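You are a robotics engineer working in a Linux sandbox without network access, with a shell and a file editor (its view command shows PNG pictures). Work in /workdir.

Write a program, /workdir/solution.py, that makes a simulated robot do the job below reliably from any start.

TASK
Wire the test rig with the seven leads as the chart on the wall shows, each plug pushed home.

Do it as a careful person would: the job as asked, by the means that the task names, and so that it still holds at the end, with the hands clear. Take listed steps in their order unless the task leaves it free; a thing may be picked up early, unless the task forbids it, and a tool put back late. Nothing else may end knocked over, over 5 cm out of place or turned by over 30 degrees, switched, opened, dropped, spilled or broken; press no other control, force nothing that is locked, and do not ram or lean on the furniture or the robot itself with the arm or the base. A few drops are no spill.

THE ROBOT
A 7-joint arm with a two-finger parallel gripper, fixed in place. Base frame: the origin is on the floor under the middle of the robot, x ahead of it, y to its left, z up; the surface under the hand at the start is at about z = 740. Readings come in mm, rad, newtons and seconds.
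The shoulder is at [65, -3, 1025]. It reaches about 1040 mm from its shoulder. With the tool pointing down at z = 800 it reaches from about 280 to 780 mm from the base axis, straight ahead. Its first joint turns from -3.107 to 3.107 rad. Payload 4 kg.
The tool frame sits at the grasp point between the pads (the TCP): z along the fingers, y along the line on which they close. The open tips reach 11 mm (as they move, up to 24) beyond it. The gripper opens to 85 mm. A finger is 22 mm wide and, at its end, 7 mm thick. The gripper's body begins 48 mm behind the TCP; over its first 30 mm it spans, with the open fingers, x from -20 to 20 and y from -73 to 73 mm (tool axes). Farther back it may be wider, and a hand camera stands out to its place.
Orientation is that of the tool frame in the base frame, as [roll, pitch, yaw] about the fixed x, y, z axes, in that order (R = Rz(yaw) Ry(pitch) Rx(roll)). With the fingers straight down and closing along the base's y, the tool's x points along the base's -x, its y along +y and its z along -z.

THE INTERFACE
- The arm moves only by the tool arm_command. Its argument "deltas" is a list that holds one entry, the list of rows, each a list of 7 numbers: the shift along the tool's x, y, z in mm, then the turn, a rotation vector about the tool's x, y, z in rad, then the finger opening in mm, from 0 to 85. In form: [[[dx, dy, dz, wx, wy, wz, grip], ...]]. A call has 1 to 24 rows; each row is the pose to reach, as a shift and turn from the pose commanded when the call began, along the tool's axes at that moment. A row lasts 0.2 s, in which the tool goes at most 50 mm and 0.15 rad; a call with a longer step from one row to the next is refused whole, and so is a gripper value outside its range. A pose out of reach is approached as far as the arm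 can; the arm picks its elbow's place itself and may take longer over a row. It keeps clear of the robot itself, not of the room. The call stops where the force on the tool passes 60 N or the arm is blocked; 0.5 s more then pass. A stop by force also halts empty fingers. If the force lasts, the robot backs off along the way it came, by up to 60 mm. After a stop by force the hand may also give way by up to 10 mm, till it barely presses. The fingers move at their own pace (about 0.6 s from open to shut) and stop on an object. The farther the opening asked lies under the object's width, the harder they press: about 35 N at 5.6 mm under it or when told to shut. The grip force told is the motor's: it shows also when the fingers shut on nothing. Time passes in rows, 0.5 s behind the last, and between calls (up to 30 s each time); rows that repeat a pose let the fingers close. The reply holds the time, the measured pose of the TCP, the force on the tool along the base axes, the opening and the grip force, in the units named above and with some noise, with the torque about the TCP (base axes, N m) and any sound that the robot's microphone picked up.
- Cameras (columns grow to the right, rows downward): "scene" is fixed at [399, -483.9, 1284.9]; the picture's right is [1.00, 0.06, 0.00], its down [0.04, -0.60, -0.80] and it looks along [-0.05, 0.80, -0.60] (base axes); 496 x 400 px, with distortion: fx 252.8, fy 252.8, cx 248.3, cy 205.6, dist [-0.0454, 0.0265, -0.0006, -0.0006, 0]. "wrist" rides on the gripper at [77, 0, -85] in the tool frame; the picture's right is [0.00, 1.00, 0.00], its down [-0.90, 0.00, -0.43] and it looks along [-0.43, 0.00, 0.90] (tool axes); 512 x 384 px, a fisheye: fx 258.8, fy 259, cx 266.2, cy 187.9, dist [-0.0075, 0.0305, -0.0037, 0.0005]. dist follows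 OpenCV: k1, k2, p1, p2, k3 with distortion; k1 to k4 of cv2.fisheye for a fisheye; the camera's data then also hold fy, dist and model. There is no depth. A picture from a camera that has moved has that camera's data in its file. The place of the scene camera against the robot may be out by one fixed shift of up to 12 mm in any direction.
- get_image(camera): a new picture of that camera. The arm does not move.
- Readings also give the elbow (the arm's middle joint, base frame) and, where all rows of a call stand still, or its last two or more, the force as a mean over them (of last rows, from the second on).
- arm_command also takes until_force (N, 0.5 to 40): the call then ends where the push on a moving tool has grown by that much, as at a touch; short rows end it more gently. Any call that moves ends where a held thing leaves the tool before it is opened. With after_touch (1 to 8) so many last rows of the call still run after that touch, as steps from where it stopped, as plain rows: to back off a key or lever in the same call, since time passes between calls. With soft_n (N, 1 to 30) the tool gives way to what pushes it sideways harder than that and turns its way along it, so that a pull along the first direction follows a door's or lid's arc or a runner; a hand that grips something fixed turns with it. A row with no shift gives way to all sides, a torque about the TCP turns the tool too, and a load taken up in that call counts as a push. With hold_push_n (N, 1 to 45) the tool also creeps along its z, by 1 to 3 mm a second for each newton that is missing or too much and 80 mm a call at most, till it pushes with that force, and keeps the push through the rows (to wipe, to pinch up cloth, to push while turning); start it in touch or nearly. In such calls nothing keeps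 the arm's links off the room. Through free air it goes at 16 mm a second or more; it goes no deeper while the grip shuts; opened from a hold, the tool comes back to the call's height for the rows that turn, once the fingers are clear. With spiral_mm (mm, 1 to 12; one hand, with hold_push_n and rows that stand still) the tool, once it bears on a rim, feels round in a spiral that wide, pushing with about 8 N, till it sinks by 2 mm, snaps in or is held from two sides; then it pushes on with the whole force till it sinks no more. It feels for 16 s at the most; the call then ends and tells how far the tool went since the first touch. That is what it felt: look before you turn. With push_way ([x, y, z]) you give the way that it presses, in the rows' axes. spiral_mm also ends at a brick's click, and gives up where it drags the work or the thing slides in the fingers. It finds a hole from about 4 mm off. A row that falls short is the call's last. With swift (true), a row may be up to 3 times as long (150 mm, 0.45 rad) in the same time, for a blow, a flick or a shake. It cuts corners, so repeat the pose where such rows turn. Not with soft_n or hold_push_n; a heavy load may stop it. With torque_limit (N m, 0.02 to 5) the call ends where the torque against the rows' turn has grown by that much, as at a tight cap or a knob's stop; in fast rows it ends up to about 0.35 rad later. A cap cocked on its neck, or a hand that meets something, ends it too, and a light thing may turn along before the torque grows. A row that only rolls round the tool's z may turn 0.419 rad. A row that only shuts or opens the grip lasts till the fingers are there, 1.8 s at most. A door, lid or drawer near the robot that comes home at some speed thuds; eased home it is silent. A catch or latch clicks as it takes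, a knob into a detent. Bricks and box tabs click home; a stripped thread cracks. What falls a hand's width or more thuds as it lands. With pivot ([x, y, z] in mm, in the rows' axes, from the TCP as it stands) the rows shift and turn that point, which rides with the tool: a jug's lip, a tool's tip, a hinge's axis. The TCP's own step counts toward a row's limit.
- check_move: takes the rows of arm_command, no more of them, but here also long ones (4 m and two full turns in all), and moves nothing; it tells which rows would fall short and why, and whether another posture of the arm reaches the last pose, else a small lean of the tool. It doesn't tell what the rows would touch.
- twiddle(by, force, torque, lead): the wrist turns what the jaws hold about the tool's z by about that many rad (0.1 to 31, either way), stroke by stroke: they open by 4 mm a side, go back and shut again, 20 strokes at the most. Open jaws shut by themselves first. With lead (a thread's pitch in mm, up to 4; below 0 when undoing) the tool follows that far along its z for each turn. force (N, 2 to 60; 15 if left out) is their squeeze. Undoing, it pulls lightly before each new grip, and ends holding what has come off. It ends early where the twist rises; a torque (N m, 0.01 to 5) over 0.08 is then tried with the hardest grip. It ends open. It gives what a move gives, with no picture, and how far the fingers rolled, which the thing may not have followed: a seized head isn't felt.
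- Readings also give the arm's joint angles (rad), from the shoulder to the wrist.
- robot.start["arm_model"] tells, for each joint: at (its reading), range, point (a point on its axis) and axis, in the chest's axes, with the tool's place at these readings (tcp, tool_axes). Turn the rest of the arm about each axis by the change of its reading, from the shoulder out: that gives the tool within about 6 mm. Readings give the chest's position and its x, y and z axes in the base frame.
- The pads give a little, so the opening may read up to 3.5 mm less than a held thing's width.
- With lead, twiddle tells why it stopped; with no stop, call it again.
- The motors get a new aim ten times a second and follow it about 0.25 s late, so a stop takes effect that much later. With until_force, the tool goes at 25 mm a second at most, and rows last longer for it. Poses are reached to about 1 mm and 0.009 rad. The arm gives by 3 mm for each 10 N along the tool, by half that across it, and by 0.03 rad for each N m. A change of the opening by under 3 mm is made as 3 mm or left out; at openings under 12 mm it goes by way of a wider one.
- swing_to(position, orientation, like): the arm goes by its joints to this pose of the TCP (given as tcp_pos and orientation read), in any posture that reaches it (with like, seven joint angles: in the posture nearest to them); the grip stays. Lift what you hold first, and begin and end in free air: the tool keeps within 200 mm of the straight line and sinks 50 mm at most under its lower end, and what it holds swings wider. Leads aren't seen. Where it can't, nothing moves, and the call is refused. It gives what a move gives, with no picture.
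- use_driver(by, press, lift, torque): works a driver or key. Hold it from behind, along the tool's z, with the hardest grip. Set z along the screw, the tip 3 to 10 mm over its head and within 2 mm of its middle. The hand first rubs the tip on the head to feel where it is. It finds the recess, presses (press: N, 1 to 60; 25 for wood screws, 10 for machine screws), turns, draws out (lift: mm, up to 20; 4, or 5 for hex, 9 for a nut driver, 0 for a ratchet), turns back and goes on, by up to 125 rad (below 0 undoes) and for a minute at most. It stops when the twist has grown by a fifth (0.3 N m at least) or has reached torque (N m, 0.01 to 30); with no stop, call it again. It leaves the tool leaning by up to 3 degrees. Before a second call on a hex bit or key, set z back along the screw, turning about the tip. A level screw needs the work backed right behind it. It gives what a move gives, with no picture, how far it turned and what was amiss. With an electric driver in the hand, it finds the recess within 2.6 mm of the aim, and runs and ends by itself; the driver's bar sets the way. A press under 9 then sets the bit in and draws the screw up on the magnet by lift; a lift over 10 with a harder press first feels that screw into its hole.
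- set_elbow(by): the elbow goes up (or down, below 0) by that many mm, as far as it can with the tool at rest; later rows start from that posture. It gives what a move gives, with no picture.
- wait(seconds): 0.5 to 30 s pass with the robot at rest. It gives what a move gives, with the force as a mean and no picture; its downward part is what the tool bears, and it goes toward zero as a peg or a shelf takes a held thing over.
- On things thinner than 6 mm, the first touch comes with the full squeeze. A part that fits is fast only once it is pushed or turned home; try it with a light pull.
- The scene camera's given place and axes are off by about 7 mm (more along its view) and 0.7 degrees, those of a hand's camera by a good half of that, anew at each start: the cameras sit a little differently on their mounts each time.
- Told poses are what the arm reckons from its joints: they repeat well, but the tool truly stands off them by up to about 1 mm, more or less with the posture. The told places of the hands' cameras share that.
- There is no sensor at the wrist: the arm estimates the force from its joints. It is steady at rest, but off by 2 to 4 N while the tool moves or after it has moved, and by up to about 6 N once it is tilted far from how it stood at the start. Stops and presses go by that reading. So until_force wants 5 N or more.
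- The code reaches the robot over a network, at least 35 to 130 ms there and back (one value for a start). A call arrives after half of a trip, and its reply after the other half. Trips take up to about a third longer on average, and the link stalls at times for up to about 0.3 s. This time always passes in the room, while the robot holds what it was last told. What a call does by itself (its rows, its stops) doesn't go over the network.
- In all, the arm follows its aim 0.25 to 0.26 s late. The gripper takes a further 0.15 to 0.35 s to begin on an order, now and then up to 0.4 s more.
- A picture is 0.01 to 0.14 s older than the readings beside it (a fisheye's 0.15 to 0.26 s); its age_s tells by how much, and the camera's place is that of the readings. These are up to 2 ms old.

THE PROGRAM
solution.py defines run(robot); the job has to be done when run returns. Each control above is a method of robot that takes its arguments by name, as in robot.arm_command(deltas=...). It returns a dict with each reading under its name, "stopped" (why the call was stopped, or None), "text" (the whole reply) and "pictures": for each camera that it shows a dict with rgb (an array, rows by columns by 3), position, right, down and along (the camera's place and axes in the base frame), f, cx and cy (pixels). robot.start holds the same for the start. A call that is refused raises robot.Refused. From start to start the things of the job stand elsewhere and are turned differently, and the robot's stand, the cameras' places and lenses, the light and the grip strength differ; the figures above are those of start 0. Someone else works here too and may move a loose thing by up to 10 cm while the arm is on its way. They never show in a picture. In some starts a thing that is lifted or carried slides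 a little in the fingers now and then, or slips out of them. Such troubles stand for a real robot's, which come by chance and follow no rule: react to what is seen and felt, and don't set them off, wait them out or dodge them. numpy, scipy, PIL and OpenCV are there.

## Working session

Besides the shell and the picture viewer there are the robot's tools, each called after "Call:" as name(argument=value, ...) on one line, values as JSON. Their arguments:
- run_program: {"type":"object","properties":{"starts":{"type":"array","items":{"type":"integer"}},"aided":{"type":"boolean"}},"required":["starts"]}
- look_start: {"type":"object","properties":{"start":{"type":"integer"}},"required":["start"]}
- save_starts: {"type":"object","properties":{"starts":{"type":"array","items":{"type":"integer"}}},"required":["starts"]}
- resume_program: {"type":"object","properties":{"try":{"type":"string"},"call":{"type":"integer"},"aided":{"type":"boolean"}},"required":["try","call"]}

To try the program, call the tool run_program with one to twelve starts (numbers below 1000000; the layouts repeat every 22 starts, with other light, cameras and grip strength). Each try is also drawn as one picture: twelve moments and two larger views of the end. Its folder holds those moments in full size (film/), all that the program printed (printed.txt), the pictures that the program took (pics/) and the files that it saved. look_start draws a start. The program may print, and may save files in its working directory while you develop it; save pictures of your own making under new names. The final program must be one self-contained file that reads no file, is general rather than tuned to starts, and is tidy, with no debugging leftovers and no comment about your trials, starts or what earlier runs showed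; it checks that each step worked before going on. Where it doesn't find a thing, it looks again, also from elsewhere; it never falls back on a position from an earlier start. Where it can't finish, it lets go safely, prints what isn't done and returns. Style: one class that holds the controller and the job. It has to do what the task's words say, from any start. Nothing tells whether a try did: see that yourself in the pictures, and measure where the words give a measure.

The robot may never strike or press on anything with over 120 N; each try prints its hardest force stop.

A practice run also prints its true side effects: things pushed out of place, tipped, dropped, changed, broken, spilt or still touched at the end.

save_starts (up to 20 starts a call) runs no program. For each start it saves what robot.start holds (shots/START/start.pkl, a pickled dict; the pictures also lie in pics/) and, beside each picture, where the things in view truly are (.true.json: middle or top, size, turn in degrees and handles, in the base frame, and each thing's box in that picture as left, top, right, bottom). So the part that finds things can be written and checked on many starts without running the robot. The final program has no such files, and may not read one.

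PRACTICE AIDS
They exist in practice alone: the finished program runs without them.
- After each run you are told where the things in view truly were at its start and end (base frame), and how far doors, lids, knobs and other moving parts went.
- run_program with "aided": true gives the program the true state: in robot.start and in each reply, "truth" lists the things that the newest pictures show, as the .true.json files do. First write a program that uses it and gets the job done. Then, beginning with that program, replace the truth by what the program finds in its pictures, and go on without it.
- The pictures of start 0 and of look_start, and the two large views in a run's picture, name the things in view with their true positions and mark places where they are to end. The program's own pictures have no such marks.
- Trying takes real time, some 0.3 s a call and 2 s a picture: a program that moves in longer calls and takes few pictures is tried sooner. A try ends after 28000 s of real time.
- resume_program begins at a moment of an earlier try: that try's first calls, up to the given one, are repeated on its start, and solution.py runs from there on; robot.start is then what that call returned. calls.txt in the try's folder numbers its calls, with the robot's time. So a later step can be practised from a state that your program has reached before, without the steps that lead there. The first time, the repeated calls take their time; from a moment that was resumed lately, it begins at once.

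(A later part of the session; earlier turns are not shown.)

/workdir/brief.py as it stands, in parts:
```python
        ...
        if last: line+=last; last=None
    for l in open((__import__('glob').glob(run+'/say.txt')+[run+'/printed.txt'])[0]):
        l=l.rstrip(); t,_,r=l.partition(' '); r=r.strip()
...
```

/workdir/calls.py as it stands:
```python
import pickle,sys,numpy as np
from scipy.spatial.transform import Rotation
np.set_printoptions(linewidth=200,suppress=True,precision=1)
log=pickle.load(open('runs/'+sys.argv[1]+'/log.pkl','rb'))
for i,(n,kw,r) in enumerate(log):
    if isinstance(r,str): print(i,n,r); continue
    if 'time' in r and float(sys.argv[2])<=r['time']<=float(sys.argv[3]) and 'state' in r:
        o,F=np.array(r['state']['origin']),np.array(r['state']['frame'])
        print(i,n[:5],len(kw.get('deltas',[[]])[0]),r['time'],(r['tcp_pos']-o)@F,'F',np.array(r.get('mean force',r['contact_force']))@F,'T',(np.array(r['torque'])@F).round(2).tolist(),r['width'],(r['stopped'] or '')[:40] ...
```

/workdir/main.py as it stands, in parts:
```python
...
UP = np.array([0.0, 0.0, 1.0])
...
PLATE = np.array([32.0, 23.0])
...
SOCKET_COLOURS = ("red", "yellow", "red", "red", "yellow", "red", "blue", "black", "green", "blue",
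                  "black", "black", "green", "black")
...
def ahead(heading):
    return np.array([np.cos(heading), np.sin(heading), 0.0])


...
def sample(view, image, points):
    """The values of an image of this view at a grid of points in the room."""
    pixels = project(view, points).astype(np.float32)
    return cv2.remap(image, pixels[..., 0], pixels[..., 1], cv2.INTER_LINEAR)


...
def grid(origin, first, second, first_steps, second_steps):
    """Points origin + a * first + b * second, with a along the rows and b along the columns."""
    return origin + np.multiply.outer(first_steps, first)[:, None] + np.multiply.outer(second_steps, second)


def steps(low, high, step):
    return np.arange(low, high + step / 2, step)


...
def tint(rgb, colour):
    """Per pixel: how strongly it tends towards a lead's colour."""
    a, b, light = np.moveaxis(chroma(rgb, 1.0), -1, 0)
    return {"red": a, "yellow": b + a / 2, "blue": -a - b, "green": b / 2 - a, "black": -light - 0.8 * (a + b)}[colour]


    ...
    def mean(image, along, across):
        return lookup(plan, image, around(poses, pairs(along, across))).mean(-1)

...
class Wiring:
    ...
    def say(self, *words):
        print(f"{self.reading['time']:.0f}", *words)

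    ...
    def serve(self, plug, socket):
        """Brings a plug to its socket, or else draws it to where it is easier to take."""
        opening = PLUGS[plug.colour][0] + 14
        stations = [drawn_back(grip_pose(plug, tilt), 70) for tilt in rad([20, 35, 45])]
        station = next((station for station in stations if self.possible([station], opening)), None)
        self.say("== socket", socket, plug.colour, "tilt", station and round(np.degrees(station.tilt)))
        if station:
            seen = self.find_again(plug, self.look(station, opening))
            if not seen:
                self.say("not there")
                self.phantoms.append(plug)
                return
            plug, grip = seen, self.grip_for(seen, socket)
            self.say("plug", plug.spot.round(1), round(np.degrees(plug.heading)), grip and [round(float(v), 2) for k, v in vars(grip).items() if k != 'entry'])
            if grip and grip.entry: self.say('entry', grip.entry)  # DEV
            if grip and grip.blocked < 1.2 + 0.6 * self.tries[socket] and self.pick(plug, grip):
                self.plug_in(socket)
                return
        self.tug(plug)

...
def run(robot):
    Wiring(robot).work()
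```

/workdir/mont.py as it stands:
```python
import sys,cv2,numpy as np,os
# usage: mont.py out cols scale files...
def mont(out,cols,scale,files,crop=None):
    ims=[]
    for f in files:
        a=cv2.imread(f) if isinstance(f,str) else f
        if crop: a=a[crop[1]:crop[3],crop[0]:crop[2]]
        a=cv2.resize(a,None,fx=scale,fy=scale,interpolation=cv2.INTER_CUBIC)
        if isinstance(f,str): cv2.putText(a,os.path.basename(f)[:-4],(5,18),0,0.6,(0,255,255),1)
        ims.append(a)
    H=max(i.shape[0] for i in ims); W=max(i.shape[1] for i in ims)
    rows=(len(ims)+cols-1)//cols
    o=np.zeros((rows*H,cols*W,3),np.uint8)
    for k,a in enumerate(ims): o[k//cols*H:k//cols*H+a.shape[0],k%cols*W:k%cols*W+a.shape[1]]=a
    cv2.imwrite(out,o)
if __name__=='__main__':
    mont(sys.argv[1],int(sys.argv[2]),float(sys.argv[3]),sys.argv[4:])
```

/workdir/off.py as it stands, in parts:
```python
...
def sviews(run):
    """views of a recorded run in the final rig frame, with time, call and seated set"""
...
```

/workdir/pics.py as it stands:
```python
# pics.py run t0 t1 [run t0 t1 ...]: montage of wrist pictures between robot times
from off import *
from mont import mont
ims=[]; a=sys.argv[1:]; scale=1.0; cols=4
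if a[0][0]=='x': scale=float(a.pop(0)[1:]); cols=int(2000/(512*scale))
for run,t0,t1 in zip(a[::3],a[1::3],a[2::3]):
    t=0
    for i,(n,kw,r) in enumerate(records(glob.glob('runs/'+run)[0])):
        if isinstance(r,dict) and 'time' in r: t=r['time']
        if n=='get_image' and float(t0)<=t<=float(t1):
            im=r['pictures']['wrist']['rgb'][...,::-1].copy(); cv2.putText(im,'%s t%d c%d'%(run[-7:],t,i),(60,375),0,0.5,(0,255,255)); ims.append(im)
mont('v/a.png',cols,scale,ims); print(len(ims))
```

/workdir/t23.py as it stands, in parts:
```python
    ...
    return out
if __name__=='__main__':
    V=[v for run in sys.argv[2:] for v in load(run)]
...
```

Call:
run_program(starts=[36,48,45,37,32,28,31,35], aided=true)

```text
start 36: the program ran to its end; ended at 920 s after 496 calls; force stops 0; side effects: none; picture: runs/018_start36/film.png
truly, at the start (base frame, mm): red power lead middle [81.0, 446.0, 743.0]; red power plug middle [140.0, 546.0, 746.0], turned -43.0 degrees; red power plug middle [176.0, 513.0, 746.0], turned -43.0 degrees; yellow network lead middle [282.0, 401.0, 743.0]; yellow network plug middle [319.0, 491.0, 747.0], turned -9.0 degrees; yellow network plug middle [367.0, 484.0, 747.0], turned -9.0 degrees; red power lead middle [225.0, 304.0, 743.0]; red power plug middle [309.0, 383.0, 746.0], turned -59.0 degrees; red power plug middle [334.0, 342.0, 746.0], turned -59.0 degrees; blue usb lead middle [348.0, 248.0, 743.0]; blue usb plug middle [415.0, 342.0, 746.0], turned -47.0 degrees; blue usb plug middle [447.0, 307.0, 746.0], turned -47.0 degrees; black video lead middle [436.0, 253.0, 743.0]; black video plug middle [513.0, 343.0, 746.0], turned -62.0 degrees; black video plug middle [536.0, 301.0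, 746.0], turned -62.0 degrees; green audio lead middle [497.0, 178.0, 742.0]
truly, at the end (base frame, mm): red power lead middle [192.0, 531.0, 760.0]; red power plug middle [225.0, 652.0, 780.0], turned -45.0 degrees; red power plug middle [314.0, 562.0, 780.0], turned -45.0 degrees; yellow network lead middle [259.0, 482.0, 764.0]; yellow network plug middle [261.0, 618.0, 780.0], turned -45.0 degrees; yellow network plug middle [410.0, 469.0, 780.0], turned -45.0 degrees; red power lead middle [319.0, 404.0, 762.0]; red power plug middle [352.0, 524.0, 780.0], turned -45.0 degrees; red power plug middle [442.0, 435.0, 780.0], turned -45.0 degrees; blue usb lead middle [472.0, 258.0, 766.0]; blue usb plug middle [476.0, 400.0, 780.0], turned -44.0 degrees; blue usb plug middle [589.0, 287.0, 780.0], turned -45.0 degrees; black video lead middle [493.0, 236.0, 764.0]; black video plug middle [510.0, 366.0, 780.0], turned -45.0 degrees; black video plug middle [621.0, 254.0, 781.0], turned -48.0 degrees; green audio lead middle [568.0, 181.0, 768.0]
All seven leads are plugged in.

start 48: the program ran to its end; ended at 849 s after 417 calls; force stops 0; side effects: none; picture: runs/018_start48/film.png
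truly, at the start (base frame, mm): red power lead middle [395.0, 413.0, 743.0]; red power plug middle [510.0, 429.0, 746.0], turned -93.0 degrees; red power plug middle [507.0, 381.0, 746.0], turned -93.0 degrees; yellow network lead middle [407.0, 329.0, 744.0]; yellow network plug middle [516.0, 285.0, 747.0], turned -125.0 degrees; yellow network plug middle [488.0, 245.0, 747.0], turned -124.0 degrees; red power lead middle [375.0, 124.0, 744.0]; red power plug middle [477.0, 193.0, 746.0], turned -70.0 degrees; red power plug middle [483.0, 138.0, 747.0], turned -63.0 degrees; blue usb lead middle [342.0, 94.0, 744.0]; blue usb plug middle [454.0, 63.0, 746.0], turned -118.0 degrees; blue usb plug middle [431.0, 20.0, 746.0], turned -118.0 degrees; black video lead middle [403.0, -70.0, 743.0]; black video plug middle [510.0, -27.0, 746.0], turned -80.0 degrees; black video plug middle [519.0, -74.0, 746.0], turned -80.0 degrees; green audio lead middle [410.0, -154.0, 742.0]
truly, at the end (base frame, mm): red power lead middle [461.0, 339.0, 761.0]; red power plug middle [570.0, 402.0, 780.0], turned -90.0 degrees; red power plug middle [570.0, 275.0, 780.0], turned -90.0 degrees; yellow network lead middle [471.0, 244.0, 762.0]; yellow network plug middle [571.0, 352.0, 780.0], turned -88.0 degrees; yellow network plug middle [571.0, 143.0, 780.0], turned -91.0 degrees; red power lead middle [466.0, 138.0, 761.0]; red power plug middle [570.0, 222.0, 780.0], turned -90.0 degrees; red power plug middle [570.0, 95.0, 780.0], turned -90.0 degrees; blue usb lead middle [473.0, -3.0, 767.0]; blue usb plug middle [569.0, 47.0, 780.0], turned -90.0 degrees; blue usb plug middle [569.0, -113.0, 780.0], turned -90.0 degrees; black video lead middle [464.0, -82.0, 762.0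]; black video plug middle [569.0, -2.0, 780.0], turned -90.0 degrees; black video plug middle [569.0, -160.0, 780.0], turned -90.0 degrees; green audio lead middle [474.0, -163.0, 763.0]
All seven leads are plugged in.

start 45: the program ran to its end; ended at 709 s after 374 calls; force stops 0; side effects: none; picture: runs/018_start45/film.png
truly, at the start (base frame, mm): red power lead middle [112.0, 494.0, 743.0]; red power plug middle [206.0, 561.0, 746.0], turned -66.0 degrees; red power plug middle [225.0, 517.0, 746.0], turned -66.0 degrees; yellow network lead middle [213.0, 465.0, 743.0]; yellow network plug middle [311.0, 528.0, 747.0], turned -69.0 degrees; yellow network plug middle [328.0, 483.0, 747.0], turned -69.0 degrees; red power lead middle [394.0, 343.0, 743.0]; red power plug middle [421.0, 455.0, 746.0], turned -26.0 degrees; red power plug middle [465.0, 434.0, 746.0], turned -26.0 degrees; blue usb lead middle [392.0, 221.0, 743.0]; blue usb plug middle [444.0, 324.0, 746.0], turned -39.0 degrees; blue usb plug middle [481.0, 294.0, 746.0], turned -39.0 degrees; black video lead middle [508.0, 195.0, 743.0]; black video plug middle [552.0, 301.0, 746.0], turned -34.0 degrees; black video plug middle [592.0, 274.0, 746.0], turned -34.0 degrees; green audio lead middle [615.0, 132.0, 742.0]
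truly, at the end (base frame, mm): red power lead middle [263.0, 531.0, 761.0]; red power plug middle [295.0, 652.0, 780.0], turned -45.0 degrees; red power plug middle [385.0, 562.0, 780.0], turned -45.0 degrees; yellow network lead middle [335.0, 472.0, 763.0]; yellow network plug middle [331.0, 618.0, 780.0], turned -45.0 degrees; yellow network plug middle [480.0, 469.0, 780.0], turned -45.0 degrees; red power lead middle [391.0, 403.0, 760.0]; red power plug middle [423.0, 524.0, 780.0], turned -45.0 degrees; red power plug middle [512.0, 435.0, 780.0], turned -45.0 degrees; blue usb lead middle [528.0, 269.0, 763.0]; blue usb plug middle [546.0, 401.0, 780.0], turned -45.0 degrees; blue usb plug middle [659.0, 287.0, 780.0], turned -46.0 degrees; black video lead middle [563.0, 235.0, 761.0]; black video plug middle [581.0, 366.0, 780.0], turned -45.0 degrees; black video plug middle [693.0, 253.0, 780.0], turned -45.0 degrees; green audio lead middle [627.0, 183.0, 765.0]
All seven leads are plugged in.

start 37: the program ran to its end; ended at 1003 s after 497 calls; force stops 0; side effects: none; picture: runs/018_start37/film.png
truly, at the start (base frame, mm): red power lead middle [328.0, 171.0, 743.0]; red power plug middle [429.0, 227.0, 746.0], turned -73.0 degrees; red power plug middle [443.0, 182.0, 746.0], turned -73.0 degrees; yellow network lead middle [382.0, 102.0, 743.0]; yellow network plug middle [492.0, 139.0, 747.0], turned -83.0 degrees; yellow network plug middle [498.0, 91.0, 747.0], turned -83.0 degrees; red power lead middle [411.0, -31.0, 743.0]; red power plug middle [521.0, 6.0, 746.0], turned -83.0 degrees; red power plug middle [527.0, -42.0, 746.0], turned -83.0 degrees; blue usb lead middle [429.0, -157.0, 743.0];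 blue usb plug middle [520.0, -86.0, 746.0], turned -64.0 degrees; blue usb plug middle [541.0, -130.0, 746.0], turned -64.0 degrees; black video lead middle [438.0, -228.0, 743.0]; black video plug middle [543.0, -180.0, 746.0], turned -77.0 degrees; black video plug middle [554.0, -227.0, 746.0], turned -77.0 degrees; green audio lead middle [426.0, -346.0, 742.0]
truly, at the end (base frame, mm): red power lead middle [461.0, 190.0, 761.0]; red power plug middle [570.0, 252.0, 780.0], turned -90.0 degrees; red power plug middle [570.0, 125.0, 780.0], turned -90.0 degrees; yellow network lead middle [470.0, 97.0, 766.0]; yellow network plug middle [571.0, 203.0, 780.0], turned -89.0 degrees; yellow network plug middle [571.0, -7.0, 780.0], turned -90.0 degrees; red power lead middle [461.0, 9.0, 761.0]; red power plug middle [570.0, 72.0, 780.0], turned -90.0 degrees; red power plug middle [570.0, -55.0, 780.0], turned -90.0 degrees; blue usb lead middle [466.0, -194.0, 762.0]; blue usb plug middle [569.0, -103.0, 780.0], turned -89.0 degrees; blue usb plug middle [569.0, -263.0, 780.0], turned -90.0 degrees; black video lead middle [467.0, -222.0, 761.0]; black video plug middle [569.0, -152.0, 780.0], turned -90.0 degrees; black video plug middle [568.0, -310.0, 780.0], turned -92.0 degrees; green audio lead middle [474.0, -313.0, 764.0]
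All seven leads are plugged in.

start 32: the program ran to its end; ended at 711 s after 371 calls; force stops 0; side effects: none; picture: runs/018_start32/film.png
truly, at the start (base frame, mm): red power lead middle [98.0, 531.0, 743.0]; red power plug middle [164.0, 626.0, 746.0], turned -47.0 degrees; red power plug middle [197.0, 591.0, 746.0], turned -47.0 degrees; yellow network lead middle [246.0, 511.0, 743.0]; yellow network plug middle [315.0, 605.0, 747.0], turned -48.0 degrees; yellow network plug middle [347.0, 569.0, 747.0], turned -48.0 degrees; red power lead middle [347.0, 387.0, 743.0]; red power plug middle [379.0, 499.0, 746.0], turned -28.0 degrees; red power plug middle [421.0, 476.0, 746.0], turned -28.0 degrees; blue usb lead middle [429.0, 313.0, 743.0]; blue usb plug middle [444.0, 427.0, 746.0], turned -21.0 degrees; blue usb plug middle [490.0, 412.0, 746.0], turned -20.0 degrees; black video lead middle [434.0, 245.0, 744.0]; black video plug middle [537.0, 298.0, 746.0], turned -74.0 degrees; black video plug middle [547.0, 256.0, 746.0], turned -72.0 degrees; green audio lead middle [536.0, 97.0, 742.0]
truly, at the end (base frame, mm): red power lead middle [227.0, 566.0, 761.0]; red power plug middle [260.0, 687.0, 780.0], turned -45.0 degrees; red power plug middle [350.0, 597.0, 780.0], turned -45.0 degrees; yellow network lead middle [300.0, 508.0, 765.0]; yellow network plug middle [296.0, 654.0, 780.0], turned -44.0 degrees; yellow network plug middle [445.0, 505.0, 780.0], turned -46.0 degrees; red power lead middle [356.0, 438.0, 761.0]; red power plug middle [387.0, 560.0, 780.0], turned -45.0 degrees; red power plug middle [477.0, 470.0, 780.0], turned -45.0 degrees; blue usb lead middle [493.0, 304.0, 762.0]; blue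 usb plug middle [511.0, 436.0, 780.0], turned -45.0 degrees; blue usb plug middle [624.0, 323.0, 780.0], turned -45.0 degrees; black video lead middle [527.0, 270.0, 761.0]; black video plug middle [546.0, 401.0, 780.0], turned -45.0 degrees; black video plug middle [658.0, 289.0, 780.0], turned -45.0 degrees; green audio lead middle [592.0, 219.0, 767.0]
All seven leads are plugged in.

start 28: the program ran to its end; ended at 783 s after 392 calls; force stops 0; side effects: none; picture: runs/018_start28/film.png
truly, at the start (base frame, mm): red power lead middle [184.0, 428.0, 743.0]; red power plug middle [230.0, 534.0, 746.0], turned -36.0 degrees; red power plug middle [269.0, 506.0, 746.0], turned -36.0 degrees; yellow network lead middle [285.0, 328.0, 744.0]; yellow network plug middle [296.0, 445.0, 747.0], turned -15.0 degrees; yellow network plug middle [341.0, 431.0, 747.0], turned -17.0 degrees; red power lead middle [331.0, 279.0, 743.0]; red power plug middle [399.0, 373.0, 746.0], turned -41.0 degrees; red power plug middle [428.0, 339.0, 746.0], turned -48.0 degrees; blue usb lead middle [398.0, 222.0, 743.0]; blue usb plug middle [491.0, 289.0, 746.0], turned -67.0 degrees; blue usb plug middle [511.0, 245.0, 746.0], turned -67.0 degrees; black video lead middle [498.0, 128.0, 743.0]; black video plug middle [572.0, 217.0, 746.0], turned -52.0 degrees; black video plug middle [602.0, 179.0, 746.0], turned -52.0 degrees; green audio lead middle [547.0, -41.0, 742.0]
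truly, at the end (base frame, mm): red power lead middle [263.0, 460.0, 761.0]; red power plug middle [295.0, 581.0, 780.0], turned -45.0 degrees; red power plug middle [385.0, 491.0, 780.0], turned -45.0 degrees; yellow network lead middle [334.0, 406.0, 761.0]; yellow network plug middle [330.0, 548.0, 780.0], turned -47.0 degrees; yellow network plug middle [480.0, 398.0, 780.0], turned -46.0 degrees; red power lead middle [390.0, 333.0, 759.0]; red power plug middle [423.0, 454.0, 780.0], turned -45.0 degrees; red power plug middle [512.0, 364.0, 779.0], turned -45.0 degrees; blue usb lead middle [528.0, 198.0, 762.0]; blue usb plug middle [546.0, 330.0, 780.0], turned -45.0 degrees; blue usb plug middle [659.0, 217.0, 780.0], turned -45.0 degrees; black video lead middle [563.0, 164.0, 761.0]; black video plug middle [581.0, 295.0, 780.0], turned -45.0 degrees; black video plug middle [693.0, 183.0, 780.0], turned -45.0 degrees; green audio lead middle [627.0, 113.0, 767.0]
All seven leads are plugged in.

start 31: the program ran to its end; ended at 795 s after 411 calls; force stops 0; side effects: none; picture: runs/018_start31/film.png
truly, at the start (base frame, mm): red power lead middle [344.0, 337.0, 743.0]; red power plug middle [459.0, 323.0, 746.0], turned -109.0 degrees; red power plug middle [443.0, 278.0, 746.0], turned -109.0 degrees; yellow network lead middle [488.0, 241.0, 744.0]; yellow network plug middle [608.0, 249.0, 747.0], turned -113.0 degrees; yellow network plug middle [589.0, 205.0, 747.0], turned -113.0 degrees; red power lead middle [486.0, 170.0, 743.0]; red power plug middle [599.0, 142.0, 746.0], turned -116.0 degrees; red power plug middle [578.0, 99.0, 746.0], turned -116.0 degrees; blue usb lead middle [380.0, -10.0, 743.0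]; blue usb plug middle [489.0, 28.0, 746.0], turned -83.0 degrees; blue usb plug middle [495.0, -20.0, 746.0], turned -83.0 degrees; black video lead middle [490.0, -157.0, 743.0]; black video plug middle [587.0, -96.0, 746.0], turned -70.0 degrees; black video plug middle [604.0, -141.0, 746.0], turned -70.0 degrees; green audio lead middle [486.0, -312.0, 742.0]
truly, at the end (base frame, mm): red power lead middle [511.0, 289.0, 761.0]; red power plug middle [620.0, 352.0, 780.0], turned -90.0 degrees; red power plug middle [620.0, 225.0, 780.0], turned -90.0 degrees; yellow network lead middle [525.0, 183.0, 762.0]; yellow network plug middle [621.0, 303.0, 780.0], turned -90.0 degrees; yellow network plug middle [621.0, 92.0, 780.0], turned -91.0 degrees; red power lead middle [517.0, 133.0, 762.0]; red power plug middle [620.0, 172.0, 780.0], turned -90.0 degrees; red power plug middle [620.0, 45.0, 780.0], turned -90.0 degrees; blue usb lead middle [514.0, -81.0, 761.0]; blue usb plug middle [619.0, -3.0, 780.0], turned -90.0 degrees; blue usb plug middle [619.0, -163.0, 780.0], turned -90.0 degrees; black video lead middle [514.0, -131.0, 761.0]; black video plug middle [619.0, -53.0, 779.0], turned -88.0 degrees; black video plug middle [619.0, -211.0, 780.0], turned -91.0 degrees; green audio lead middle [526.0, -214.0, 767.0]
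All seven leads are plugged in.

start 35: the program ran to its end; ended at 1096 s after 544 calls; force stops 0; side effects: none; picture: runs/018_start35/film.png
truly, at the start (base frame, mm): red power lead middle [313.0, 193.0, 743.0]; red power plug middle [423.0, 230.0, 746.0], turned -83.0 degrees; red power plug middle [429.0, 182.0, 746.0], turned -83.0 degrees; yellow network lead middle [347.0, 103.0, 743.0]; yellow network plug middle [458.0, 139.0, 747.0], turned -84.0 degrees; yellow network plug middle [463.0, 92.0, 747.0], turned -84.0 degrees; red power lead middle [383.0, -23.0, 744.0]; red power plug middle [479.0, 44.0, 747.0], turned -67.0 degrees; red power plug middle [496.0, -2.0, 746.0], turned -66.0 degrees; blue usb lead middle [360.0, -18.0, 744.0]; blue usb plug middle [463.0, -75.0, 747.0], turned -130.0 degrees; blue usb plug middle [430.0, -106.0, 746.0], turned -129.0 degrees; black video lead middle [392.0, -195.0, 743.0]; black video plug middle [505.0, -218.0, 746.0], turned -113.0 degrees; black video plug middle [486.0, -262.0, 746.0], turned -113.0 degrees; green audio lead middle [422.0, -386.0, 742.0]
truly, at the end (base frame, mm): red power lead middle [461.0, 189.0, 761.0]; red power plug middle [570.0, 252.0, 780.0], turned -90.0 degrees; red power plug middle [570.0, 125.0, 780.0], turned -90.0 degrees; yellow network lead middle [471.0, 97.0, 761.0]; yellow network plug middle [571.0, 203.0, 780.0], turned -89.0 degrees; yellow network plug middle [571.0, -8.0, 780.0], turned -90.0 degrees; red power lead middle [488.0, -42.0, 763.0]; red power plug middle [570.0, 72.0, 780.0], turned -89.0 degrees; red power plug middle [570.0, -55.0, 780.0], turned -90.0 degrees; blue usb lead middle [486.0, -140.0, 761.0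]; blue usb plug middle [569.0, -103.0, 780.0], turned -92.0 degrees; blue usb plug middle [569.0, -263.0, 780.0], turned -91.0 degrees; black video lead middle [464.0, -231.0, 762.0]; black video plug middle [569.0, -152.0, 780.0], turned -89.0 degrees; black video plug middle [569.0, -311.0, 780.0], turned -91.0 degrees; green audio lead middle [478.0, -304.0, 763.0]
All seven leads are plugged in.
```

```bash
cd /workdir; cat > odd.py <<'EOF'
# only the unusual lines of brief.py
import subprocess,sys,re
out=subprocess.run(['python3','brief.py']+sys.argv[1:],capture_output=True,text=True).stdout
for l in out.split('\n'):
    if re.search(r'####|tug|miss|halt|Setback|OUT\d+:(inf|-?[2-9])|entry|not there|\(\-?\d+,\-?[\d.]+,\-?[\d.]+\)-?\d|shed|LOW|Not |Stopped',l): print(l[:330])
EOF
python3 odd.py runs/018_*; grep -h -i "hardest\|force" runs/018_*/printed.txt | head
```

```text
##### runs/018_start28
495 sv1 S2 red t20 (-52,309,-14) T35 b6/27/0.5 | entry (15, np.float64(-24.0)) halt-66,307,774:touch | missed 28.4 tug [-52 308] pinch [-116 325 -19 5] goal [-127 328] | pinched 3.2
##### runs/018_start31
181 sv3 bla[13/201] S4 yel t20 (-48,218,-23) T35 b6/30/0.0 w16.1 -1.5@23 (0,-2.5,0)-1.7@23 (0,2.5,0)11.3@24!
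287 sv3 bla[13/202] S0 red t20 (-177,335,-19) T35 b6/27/0.0 w13.1 7.0@24! OUT0:2.1
383 sv2 bla[13/202] S10 bla t20 (-30,-127,19) T35 b6/35/0.0 w21.2 -1.1@25 (0,-2.5,0)-1.4@21 (0,2.5,0)7.8@23!
486 sv2 S6 blu t20 (-145,40,7) T15 b6/32/0.1 w17.9 -1.6@22 (0,-2.5,0)-1.8@23 (0,2.5,0)7.3@22! OUT6:1.9
544 sv1 S9 blu t20 (-63,-58,-20) T35 b6/32/0.5 | entry (15, np.float64(-8.0)) w17.9 8.3@21!
629 sv1 S8 gre t20 (-64,-230,36) T35 b6/26/0.0 w12.0 -1.6@23 (0,-2.5,0)-1.4@22 (0,2.5,0)12.4@17!
727 sv1 S11 bla t20 (-42,-291,17) T35 b10/35/0.5 | entry (15, np.float64(24.0)) w21.2 6.9@20! OUT11:-1.5 OUT6:1.4 OUT0:1.9 | All seven leads are plugged in.
##### runs/018_start32
472 sv1 S2 red t20 (-62,293,-22) T35 b6/27/0.5 | entry (15, np.float64(-16.0)) w12.8 8.1@24!
644 sv1 S11 bla t20 (-47,-283,22) T35 b6/35/0.5 | entry (0, np.float64(16.0)) w21.2 7.6@22! | All seven leads are plugged in.
##### runs/018_start35
241 sv1 S9 blu t20 (-84,-62,-21) T35 b6/32/0.5 | entry (15, np.float64(-16.0)) w18.0 8.1@21!
560 sv1 S2 red t20 (-115,258,-49) T15 b6/18/7.8 tug [-116 260] pinch [-139 287 -51 5] goal [-151 300] | pinched 3.2
680 sv1 S8 gre t20 (-69,-205,24) T35 b6/26/0.5 | entry (0, np.float64(-16.0)) w12.0 13.0@21!
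774 sv2 S11 bla t20 | not there
800 sv7 LOW bla(-127,-399,-9,0.7) S11 bla t20 | not there
840 sv7 LOW bla(-158,-398,-11,0.7) S11 bla t20 | not there
875 sv7 LOW bla(-149,-399,-171,0.7) S11 bla tNone
884 sv2 S11 bla t20 | not there
916 sv7 LOW bla(-116,-401,-14,0.7) S11 bla t20 | not there
964 sv7 LOW bla(-89,-317,-165,0.7) S11 bla tNone
972 sv2 S11 bla t20 (-32,-306,13) T35 b14/35/0.6 | entry (-18, np.float64(-24.0)) | missed 36.5 halt-56,-322,778:touch | shed [ -53. -312.  768.] 35 [-1. -3. -1.] tug [-32 -307] pinch [-79 -315 8 20] goal [-97 -312] | pinched 4.0
##### runs/018_start36
 | rig [ 0.8 -0.7 -1.7] [0 4 5 6 6 5 1 5 4 4 6 5 4 3] 0.1 halt-127,178,1002: None ["out of reach, approached as far as the arm can: row 6 (row 6: 
527 sv1 S8 gre t20 (-49,-201,-32) T35 b10/26/0.6 | entry (0, np.float64(24.0)) w12.0 13.1@21!
648 sv1 S11 bla t20 (-39,-292,15) T35 b10/35/0.5 | entry (0, np.float64(24.0)) halt-57,-293,775:touch | missed 35.2 tug [-39 -291] pinch [-108 -312 17 20] goal [-99 -226] | pinched 3.2
703 sv1 S11 bla t20 (-129,-190,58) T35 b6/35/0.0 w21.2 -0.6@25 (0,-2.5,0)-0.7@25 (0,2.5,0)-0.4@24 (6,0,0)-0.6@26 (-6,0,-3)-0.5@24 (13,0,0)-0.4@26 (0,0,-3)-0.6@23 (0,0,3)-0.4@23 (-11,0,-5.5)-0.6@23 (19,0,0)1.6@24 halt-160,-247,805:touch | shed [-165. -219.  771.] -5 [ 5. -2.  8.] halt-163,-230,791:touch | shed [-139. -234.  769.]
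##### runs/018_start37
461 sv1 S2 red t20 (-93,265,-40) T15 b6/27/0.5 | entry (15, np.float64(0.0)) w12.7 9.3@13!
681 sv1 S8 gre t20 (-53,-188,11) T35 b6/26/0.5 | entry (15, np.float64(16.0)) halt-67,-188,775:touch | missed 26.5 tug [-54 -187] pinch [-119 -199 11 5] goal [-119 -212] | pinched 1.9
734 sv1 S12 gre t20 (-44,-235,10) T35 b6/26/0.4 | entry (0, np.float64(8.0)) | missed 28.1 tug [-45 -235] pinch [-192 -283 14 5] goal [-105 -225]
779 sv1 S12 gre t20 (-44,-235,10) T35 b6/26/0.4 | entry (0, np.float64(8.0)) | missed 28.1 tug [-46 -236] pinch [-187 -282 19 5] goal [-106 -226]
826 sv1 S12 gre t20 (-44,-235,11) T35 b6/26/0.4 | entry (0, np.float64(8.0)) | missed 28.1 tug [-45 -236] pinch [-139 -257 20 5] goal [-105 -226] | pinched 1.1
879 sv1 S8 gre t20 (-88,-183,12) T15 b6/26/0.5 | entry (-18, np.float64(-16.0)) w11.9 0.3@23 (0,-2.5,0)0.3@23 (0,2.5,0)14.0@15!
##### runs/018_start45
433 sv2 S12 gre t20 (-40,-225,13) T35 b6/26/0.4 | entry (0, np.float64(8.0)) w12.0 14.0@22!
516 sv1 LOW bla(-73,-111,9,1.1) S10 bla t20 (-72,-111,12) T35 b6/35/0.5 | entry (15, np.float64(-16.0)) w20.7 8.1@23!
559 sv1 S7 bla t20 (-76,-66,37) T35 b6/35/0.4 | entry (0, np.float64(0.0)) w21.2 8.5@16! OUT7:-1.5
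##### runs/018_start48
329 sv1 S2 red t20 (-41,325,-6) T35 b6/27/0.4 | entry (0, np.float64(8.0)) halt-56,335,776:touch | missed 27.7 tug [-42 324] pinch [-90 330 -7 5] goal [-107 329] | pinched 3.3
382 sv1 S2 red t20 (-99,286,-44) T15 b6/27/0.5 | entry (-18, np.float64(0.0)) w12.9 8.2@17!
527 sv2 S8 gre t20 (-60,-189,-9) T35 b6/26/0.5 | entry (0, np.float64(16.0)) w11.9 12.4@21!
```

```bash
cd /workdir; python3 brief.py 640 920 runs/018_start36 | cut -c1-700;  python3 pics.py x0.95 018_start36 650 850
```

```text
##### runs/018_start36

648 sv1 S11 bla t20 (-39,-292,15) T35 b10/35/0.5 | entry (0, np.float64(24.0)) halt-57,-293,775:touch | missed 35.2 tug [-39 -291] pinch [-108 -312 17 20] goal [-99 -226] | pinched 3.2
703 sv1 S11 bla t20 (-129,-190,58) T35 b6/35/0.0 w21.2 -0.6@25 (0,-2.5,0)-0.7@25 (0,2.5,0)-0.4@24 (6,0,0)-0.6@26 (-6,0,-3)-0.5@24 (13,0,0)-0.4@26 (0,0,-3)-0.6@23 (0,0,3)-0.4@23 (-11,0,-5.5)-0.6@23 (19,0,0)1.6@24 halt-160,-247,805:touch | shed [-165. -219.  771.] -5 [ 5. -2.  8.] halt-163,-230,791:touch | shed [-139. -234.  769.] -5 [1. 1. 2.] halt-165,-252,824:touch | shed [-169. -227.  788.] -5 [ 7. -0.  2.] halt-166,-253,827:touch | shed [-145. -245.  792.] -5 [-2.  1.  3.] halt-166,-253,844:touch halt-165,-245,836:touch | shed [-165. -245.  836.] 13 [11.  4. -2.] halt-161,-243,850:touch halt-156,-247,839:touch | shed [-156. -247.  839.] 6 [ 6.  3. -0.] halt-154,-244,860:touch halt-163,-24
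852 sv1 S11 bla t20 (-136,-217,62) T15 b14/30/2.0 w21.2 9.1@24! | All seven leads are plugged in.
20
```

View /workdir/v/a.png

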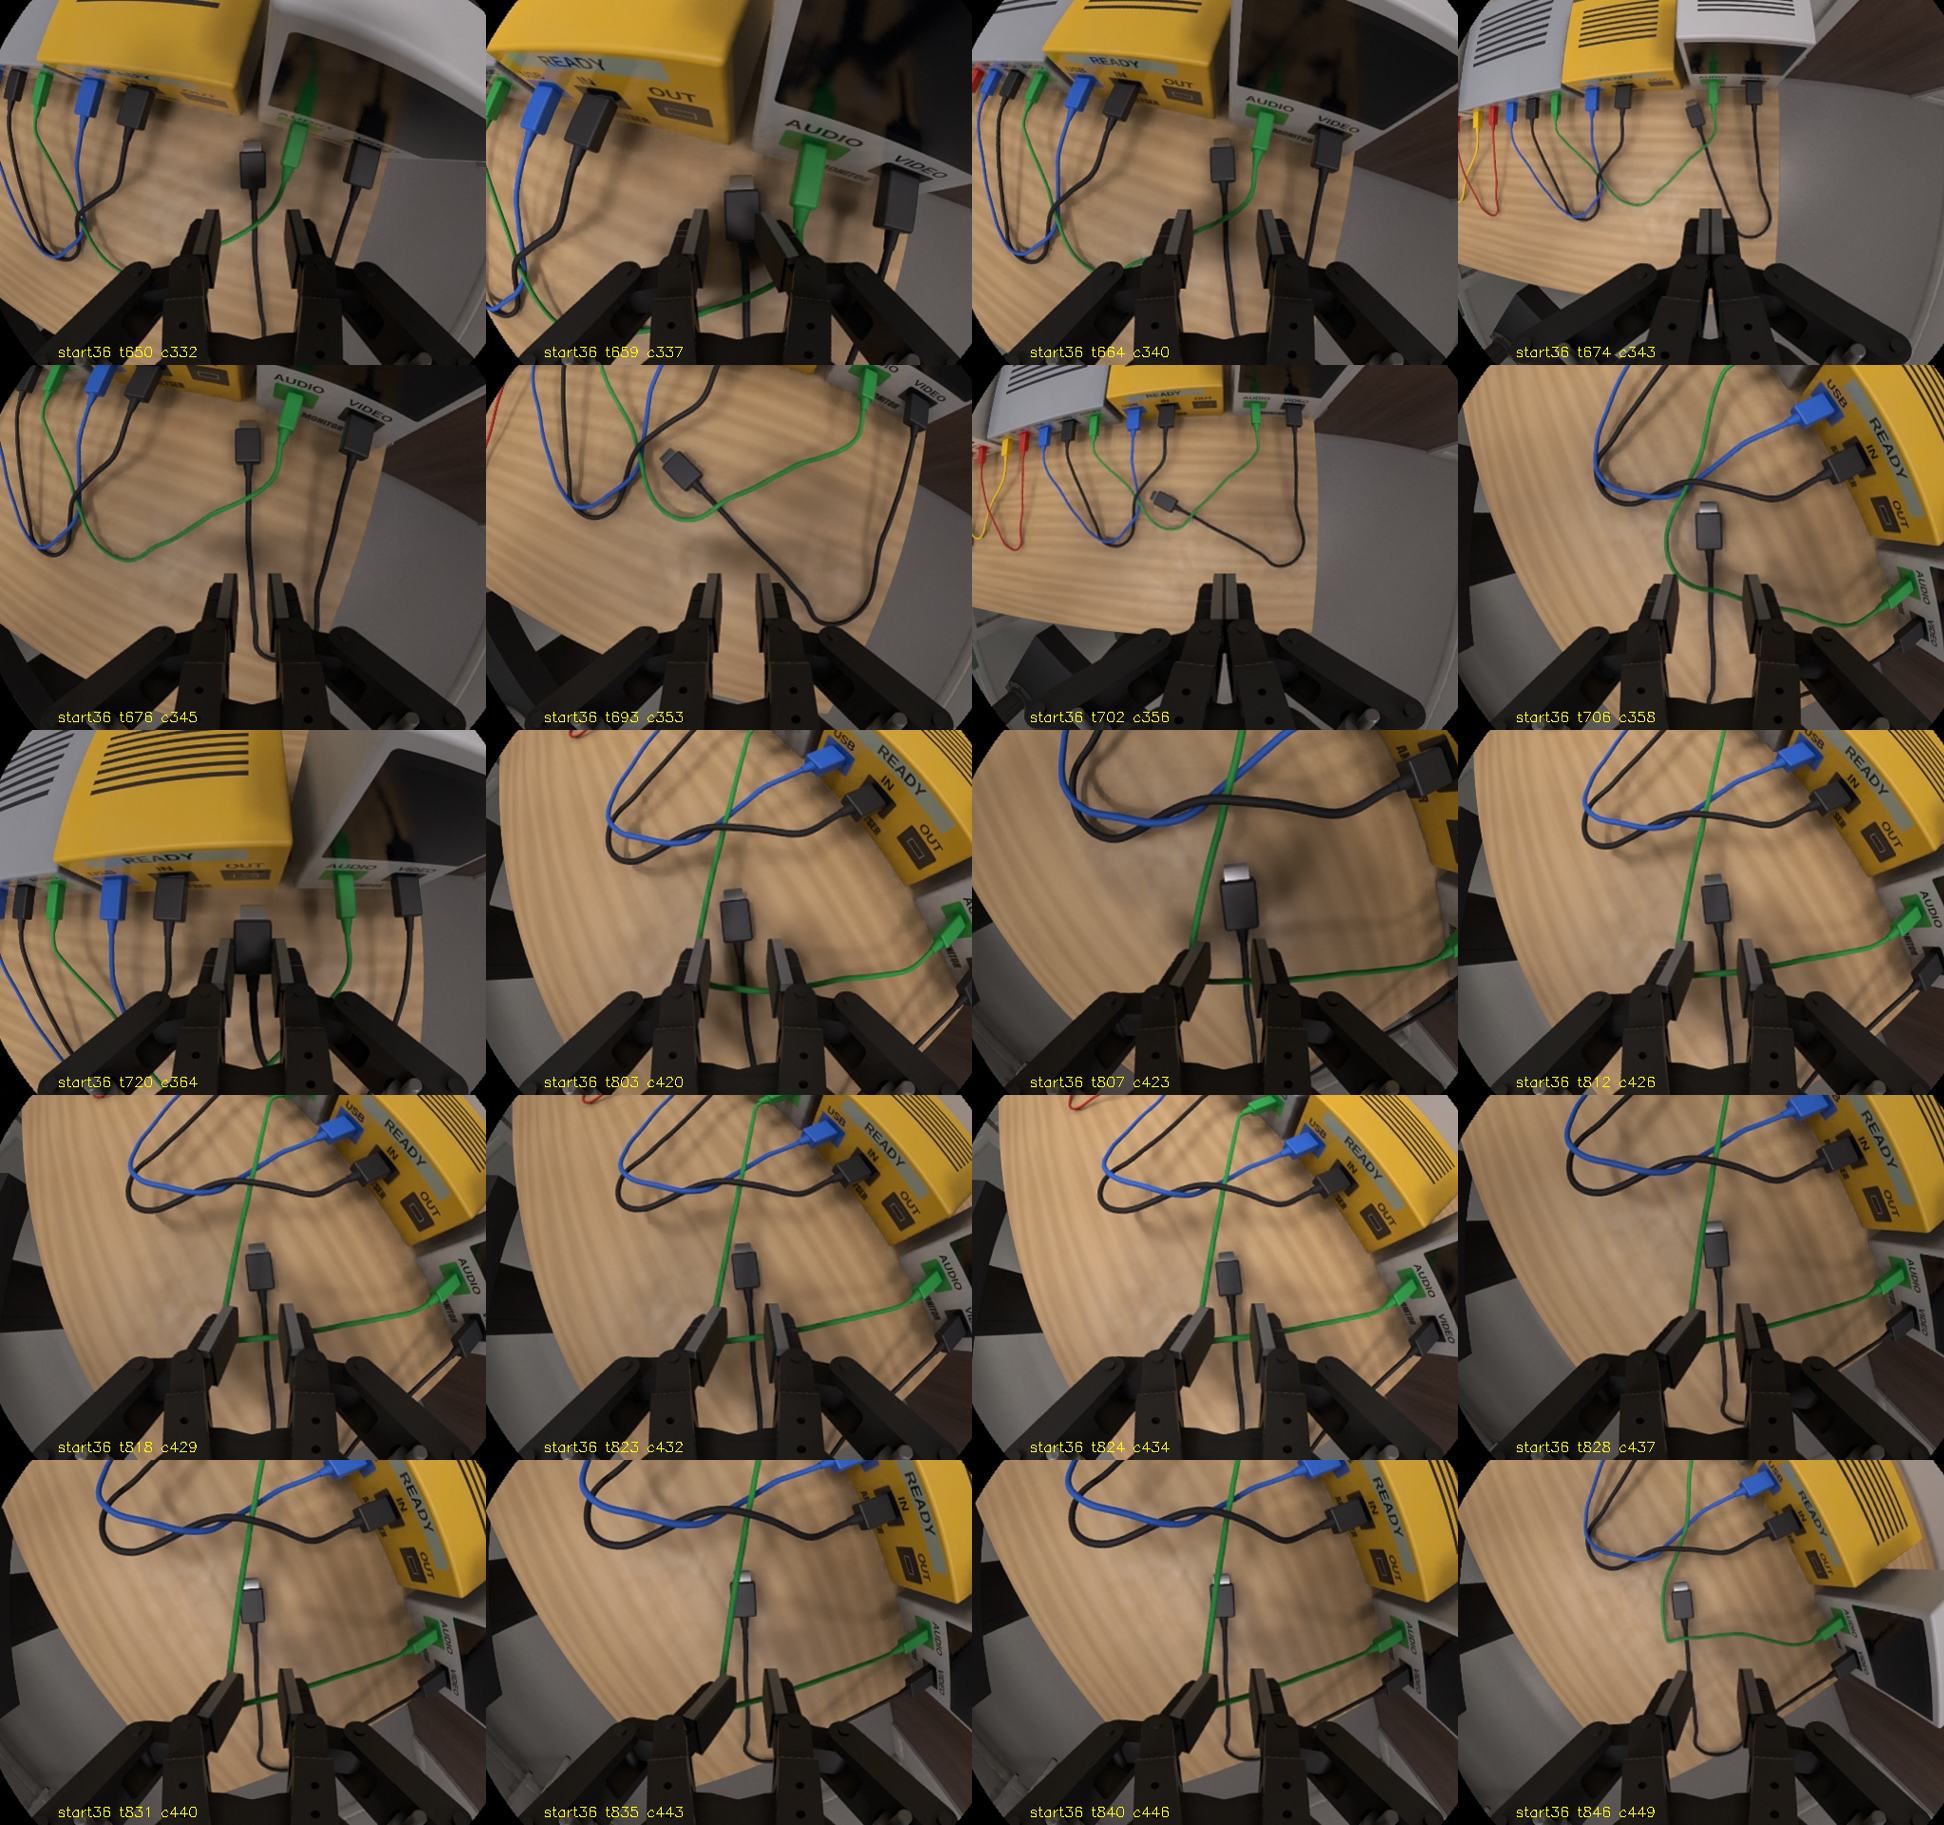

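```bash
cd /workdir; python3 calls.py 018_start36 797 848 | cut -c1-62; cat > t42.py <<'EOF'
# lateral place of the socket's plate in the picture taken before each insertion, against the offer that worked
from off import *
import re
np.set_printoptions(linewidth=200,suppress=True,precision=1)
def plate_y(view,centre,colour):
    across,up=steps(-30,30,0.25),steps(-7,9,1.0)
    rgb=sample(view,view.rgb.astype(np.float32),grid(centre,ahead(np.pi/2),UP,across,up))
    s=tint(rgb,colour).mean(1); d=ndimage.gaussian_filter1d(s,3,order=1); n=int(PLATE[0]/0.25)
    sc=d[:-n]-d[n:]; c=across[:-n]+PLATE[0]/2; sc[abs(c)>7]=-9
    return c[sc.argmax()],sc.max()*4,rgb
if __name__=='__main__':
  for run in sorted(sum([glob.glob('runs/'+p) for p in sys.argv[1:]],[])):
    V=sviews(run); L=open(run+'/say.txt').read().split('\n'); out=[]
    for i,l in enumerate(L):
        if '== socket' in l: sock=int(l.split()[3])
        if ' gripped' in l:
            j=i+1
            while j<len(L) and '  push' not in L[j] and 'survey' not in L[j]: j+=1
            if j>=len(L) or '  push' not in L[j]: continue
            v=[v for v in V if v.t<int(L[j].split()[0])][-1]; off='none'
            while '  push' in L[j] or 'halted' in L[j]:
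                if 'snap' in L[j]: off=re.search(r'push \((.*?)\)',L[j])[1].replace(' ','')
                j+=1
            y,q,_=plate_y(v,v.sockets[sock],SOCKET_COLOURS[sock])
            out.append('%d:%.1f%s%s'%(sock,y,'?' if q<0.1 else '','' if off=='0,0,0' else '['+off+']'))
    print(run[5:],*out)
EOF
python3 t42.py '018*' '016*'
```

```text
417 arm_c 2 798.6 [-150.7 -229.2  769.5] F [-0.3  0.1  2.7] T 
418 arm_c 4 800.4 [-150.7 -229.4  769.6] F [0.1 0.1 3. ] T [-0
419 arm_c 2 803.1 [-160.  -247.2  805.3] F [3.3 1.6 3.2] T [-0
421 arm_c 6 805.4 [-162.3 -222.3  776. ] F [ 5.1 -2.   7.5] T 
422 arm_c 6 807.2 [-163.3 -230.5  791. ] F [3.4 1.3 3.3] T [-0
424 arm_c 2 809.1 [-140.9 -234.2  767.4] F [0.8 0.7 1.9] T [-0
425 arm_c 6 812.7 [-164.7 -252.3  823.5] F [5.4 2.4 2.4] T [-0
427 arm_c 6 815.1 [-168.6 -231.   788.9] F [ 7.1 -0.1  2.4] T 
428 arm_c 6 818.1 [-166.4 -253.3  827.1] F [6.5 3.5 0.1] T [-0
430 arm_c 6 820.4 [-148.8 -246.7  791.4] F [-2.1  1.2  2.8] T 
431 arm_c 6 823.2 [-169.7 -257.4  830.9] F [14.9  7.7 -1.2] T 
433 arm_c 4 824.7 [-165.8 -253.5  843.7] F [11.1  4.  -0.3] T 
435 arm_c 6 826.4 [-165.2 -245.1  835.8] F [11.   3.9 -2. ] T 
436 arm_c 4 828.0 [-160.9 -243.1  849.8] F [7.1 0.3 0.6] T [-0
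438 arm_c 3 829.7 [-155.8 -247.1  838.6] F [ 6.4  2.7 -0.2] T 
439 arm_c 4 831.6 [-154.1 -243.8  860.2] F [ 9.2  1.3 -0.3] T 
441 arm_c 3 833.8 [-162.5 -240.   841.5] F [ 8.8  3.1 -0.1] T 
442 arm_c 4 835.5 [-157.7 -239.7  857. ] F [ 9.8 -0.1 -1. ] T 
444 arm_c 2 837.7 [-153.2 -246.4  838.1] F [7.4 4.3 0.4] T [0.
445 arm_c 4 840.1 [-151.8 -242.   867.8] F [10.5  2.6 -2.3] T 
447 arm_c 2 842.3 [-163.7 -246.5  837.9] F [19.1 19.1 -3.1] T 
448 arm_c 4 846.2 [-145.2 -251.1  903.1] F [ 1.3 -0.5  2.2] T 
016_start14 0:-0.8 2:-0.2 4:0.0 1:-0.2 3:0.0 5:0.0 6:-0.2 9:-0.5? 10:0.2 7:0.0 8:-0.5[none] 10:-0.2 8:-0.2 12:0.2 13:0.0 11:-0.5
016_start15 13:-0.2 11:0.0 9:-0.5? 6:-4.8? 5:0.0 3:0.8? 4:-0.2? 1:0.2 0:1.0? 2:0.0 10:0.2 7:0.2 8:-0.2 12:0.0
016_start18 0:-0.2 2:0.0 7:-0.5 10:-0.2 9:-0.2 6:-0.2 3:-0.2 5:-0.2 4:0.0 1:0.0 11:-0.5 13:-0.5 12:-0.5 8:0.0
016_start19 0:-0.2 2:0.2 13:-0.2 11:-0.5 12:-0.2 8:0.2 7:0.2 10:-0.5? 9:0.0 6:-0.2 5:0.5 3:0.0 1:0.0 4:0.0
016_start21 9:-1.0? 6:0.5? 3:-0.2 5:-0.2 4:-0.2 1:-0.8 0:0.0 2:0.0 10:0.0 7:0.5 13:-0.5 11:-0.2 12:0.0 8:-0.2
016_start23 5:0.0 3:0.0 4:0.2 1:0.2 0:-0.2 2:0.0 13:-0.2 11:-0.2 12:-0.5 8:-0.2 7:0.2 10:-0.2 9:-0.5 6:-0.2
016_start24 0:0.0 2:0.2 5:0.2 3:0.2 1:0.2 4:0.0 7:0.0? 10:-0.2 9:-0.2 6:-0.2 13:0.0 11:0.2 8:0.2 12:0.8
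016_start26 3:0.5? 5:0.0 1:-0.5[0,-3,0] 4:0.2 0:-0.8 2:-0.2? 10:1.2 7:1.0 8:2.0 12:2.8 10:1.5 6:1.2 9:2.5 13:0.8 11:-4.8?
018_start28 7:-0.2 10:0.0 9:1.0 6:0.5 3:0.8 5:1.0 4:0.0 1:0.5 0:-0.2 2:-0.2 13:-0.2 11:-0.5 8:0.0 12:-0.2
018_start31 3:0.5 5:0.2 4:-0.5[0,2.5,0] 1:0.0 0:0.2 2:0.0 10:-0.2[0,2.5,0] 7:0.0 6:-0.2?[0,2.5,0] 9:-0.5 12:0.2 8:0.0[0,2.5,0] 13:-0.5 11:0.5
018_start32 7:-0.2 10:0.5 9:0.0 6:0.8 5:-1.0 3:-0.8 4:-0.5 1:-0.8 0:-0.8 2:0.2 8:0.5 12:0.5 13:0.2 11:1.0
018_start35 7:0.0 10:-1.0 6:-4.8? 9:-1.0 5:0.8 3:0.0 4:0.5 1:1.0 0:1.2? 2:-0.2 12:0.0 8:0.0 13:1.0 11:0.0
018_start36 0:0.0 2:0.5 4:1.0 1:1.2 3:0.2 5:0.0 6:0.2 9:1.0? 10:1.0 7:0.5 8:-0.5 12:-0.2 13:0.8 11:0.0[none] 11:0.0
018_start37 9:-0.2 6:1.0 5:-0.5 3:0.2? 4:0.0? 1:0.8 0:0.0? 2:0.5? 10:0.2 7:0.5 13:0.0 11:0.2 8:-0.5?[0,2.5,0] 12:0.5
018_start45 5:0.2 3:0.2 4:0.0 1:-0.2 0:0.5 2:-0.5 13:-0.8 11:0.0 12:0.5 8:-0.5 10:-0.2 7:-1.5 9:-0.2 6:0.2
018_start48 3:0.2 5:-0.5 1:0.0 4:0.0 0:-0.8 2:0.5? 10:-0.2 7:0.2 8:0.2 12:0.8 6:-0.5 9:0.2 13:-0.5 11:0.8
```

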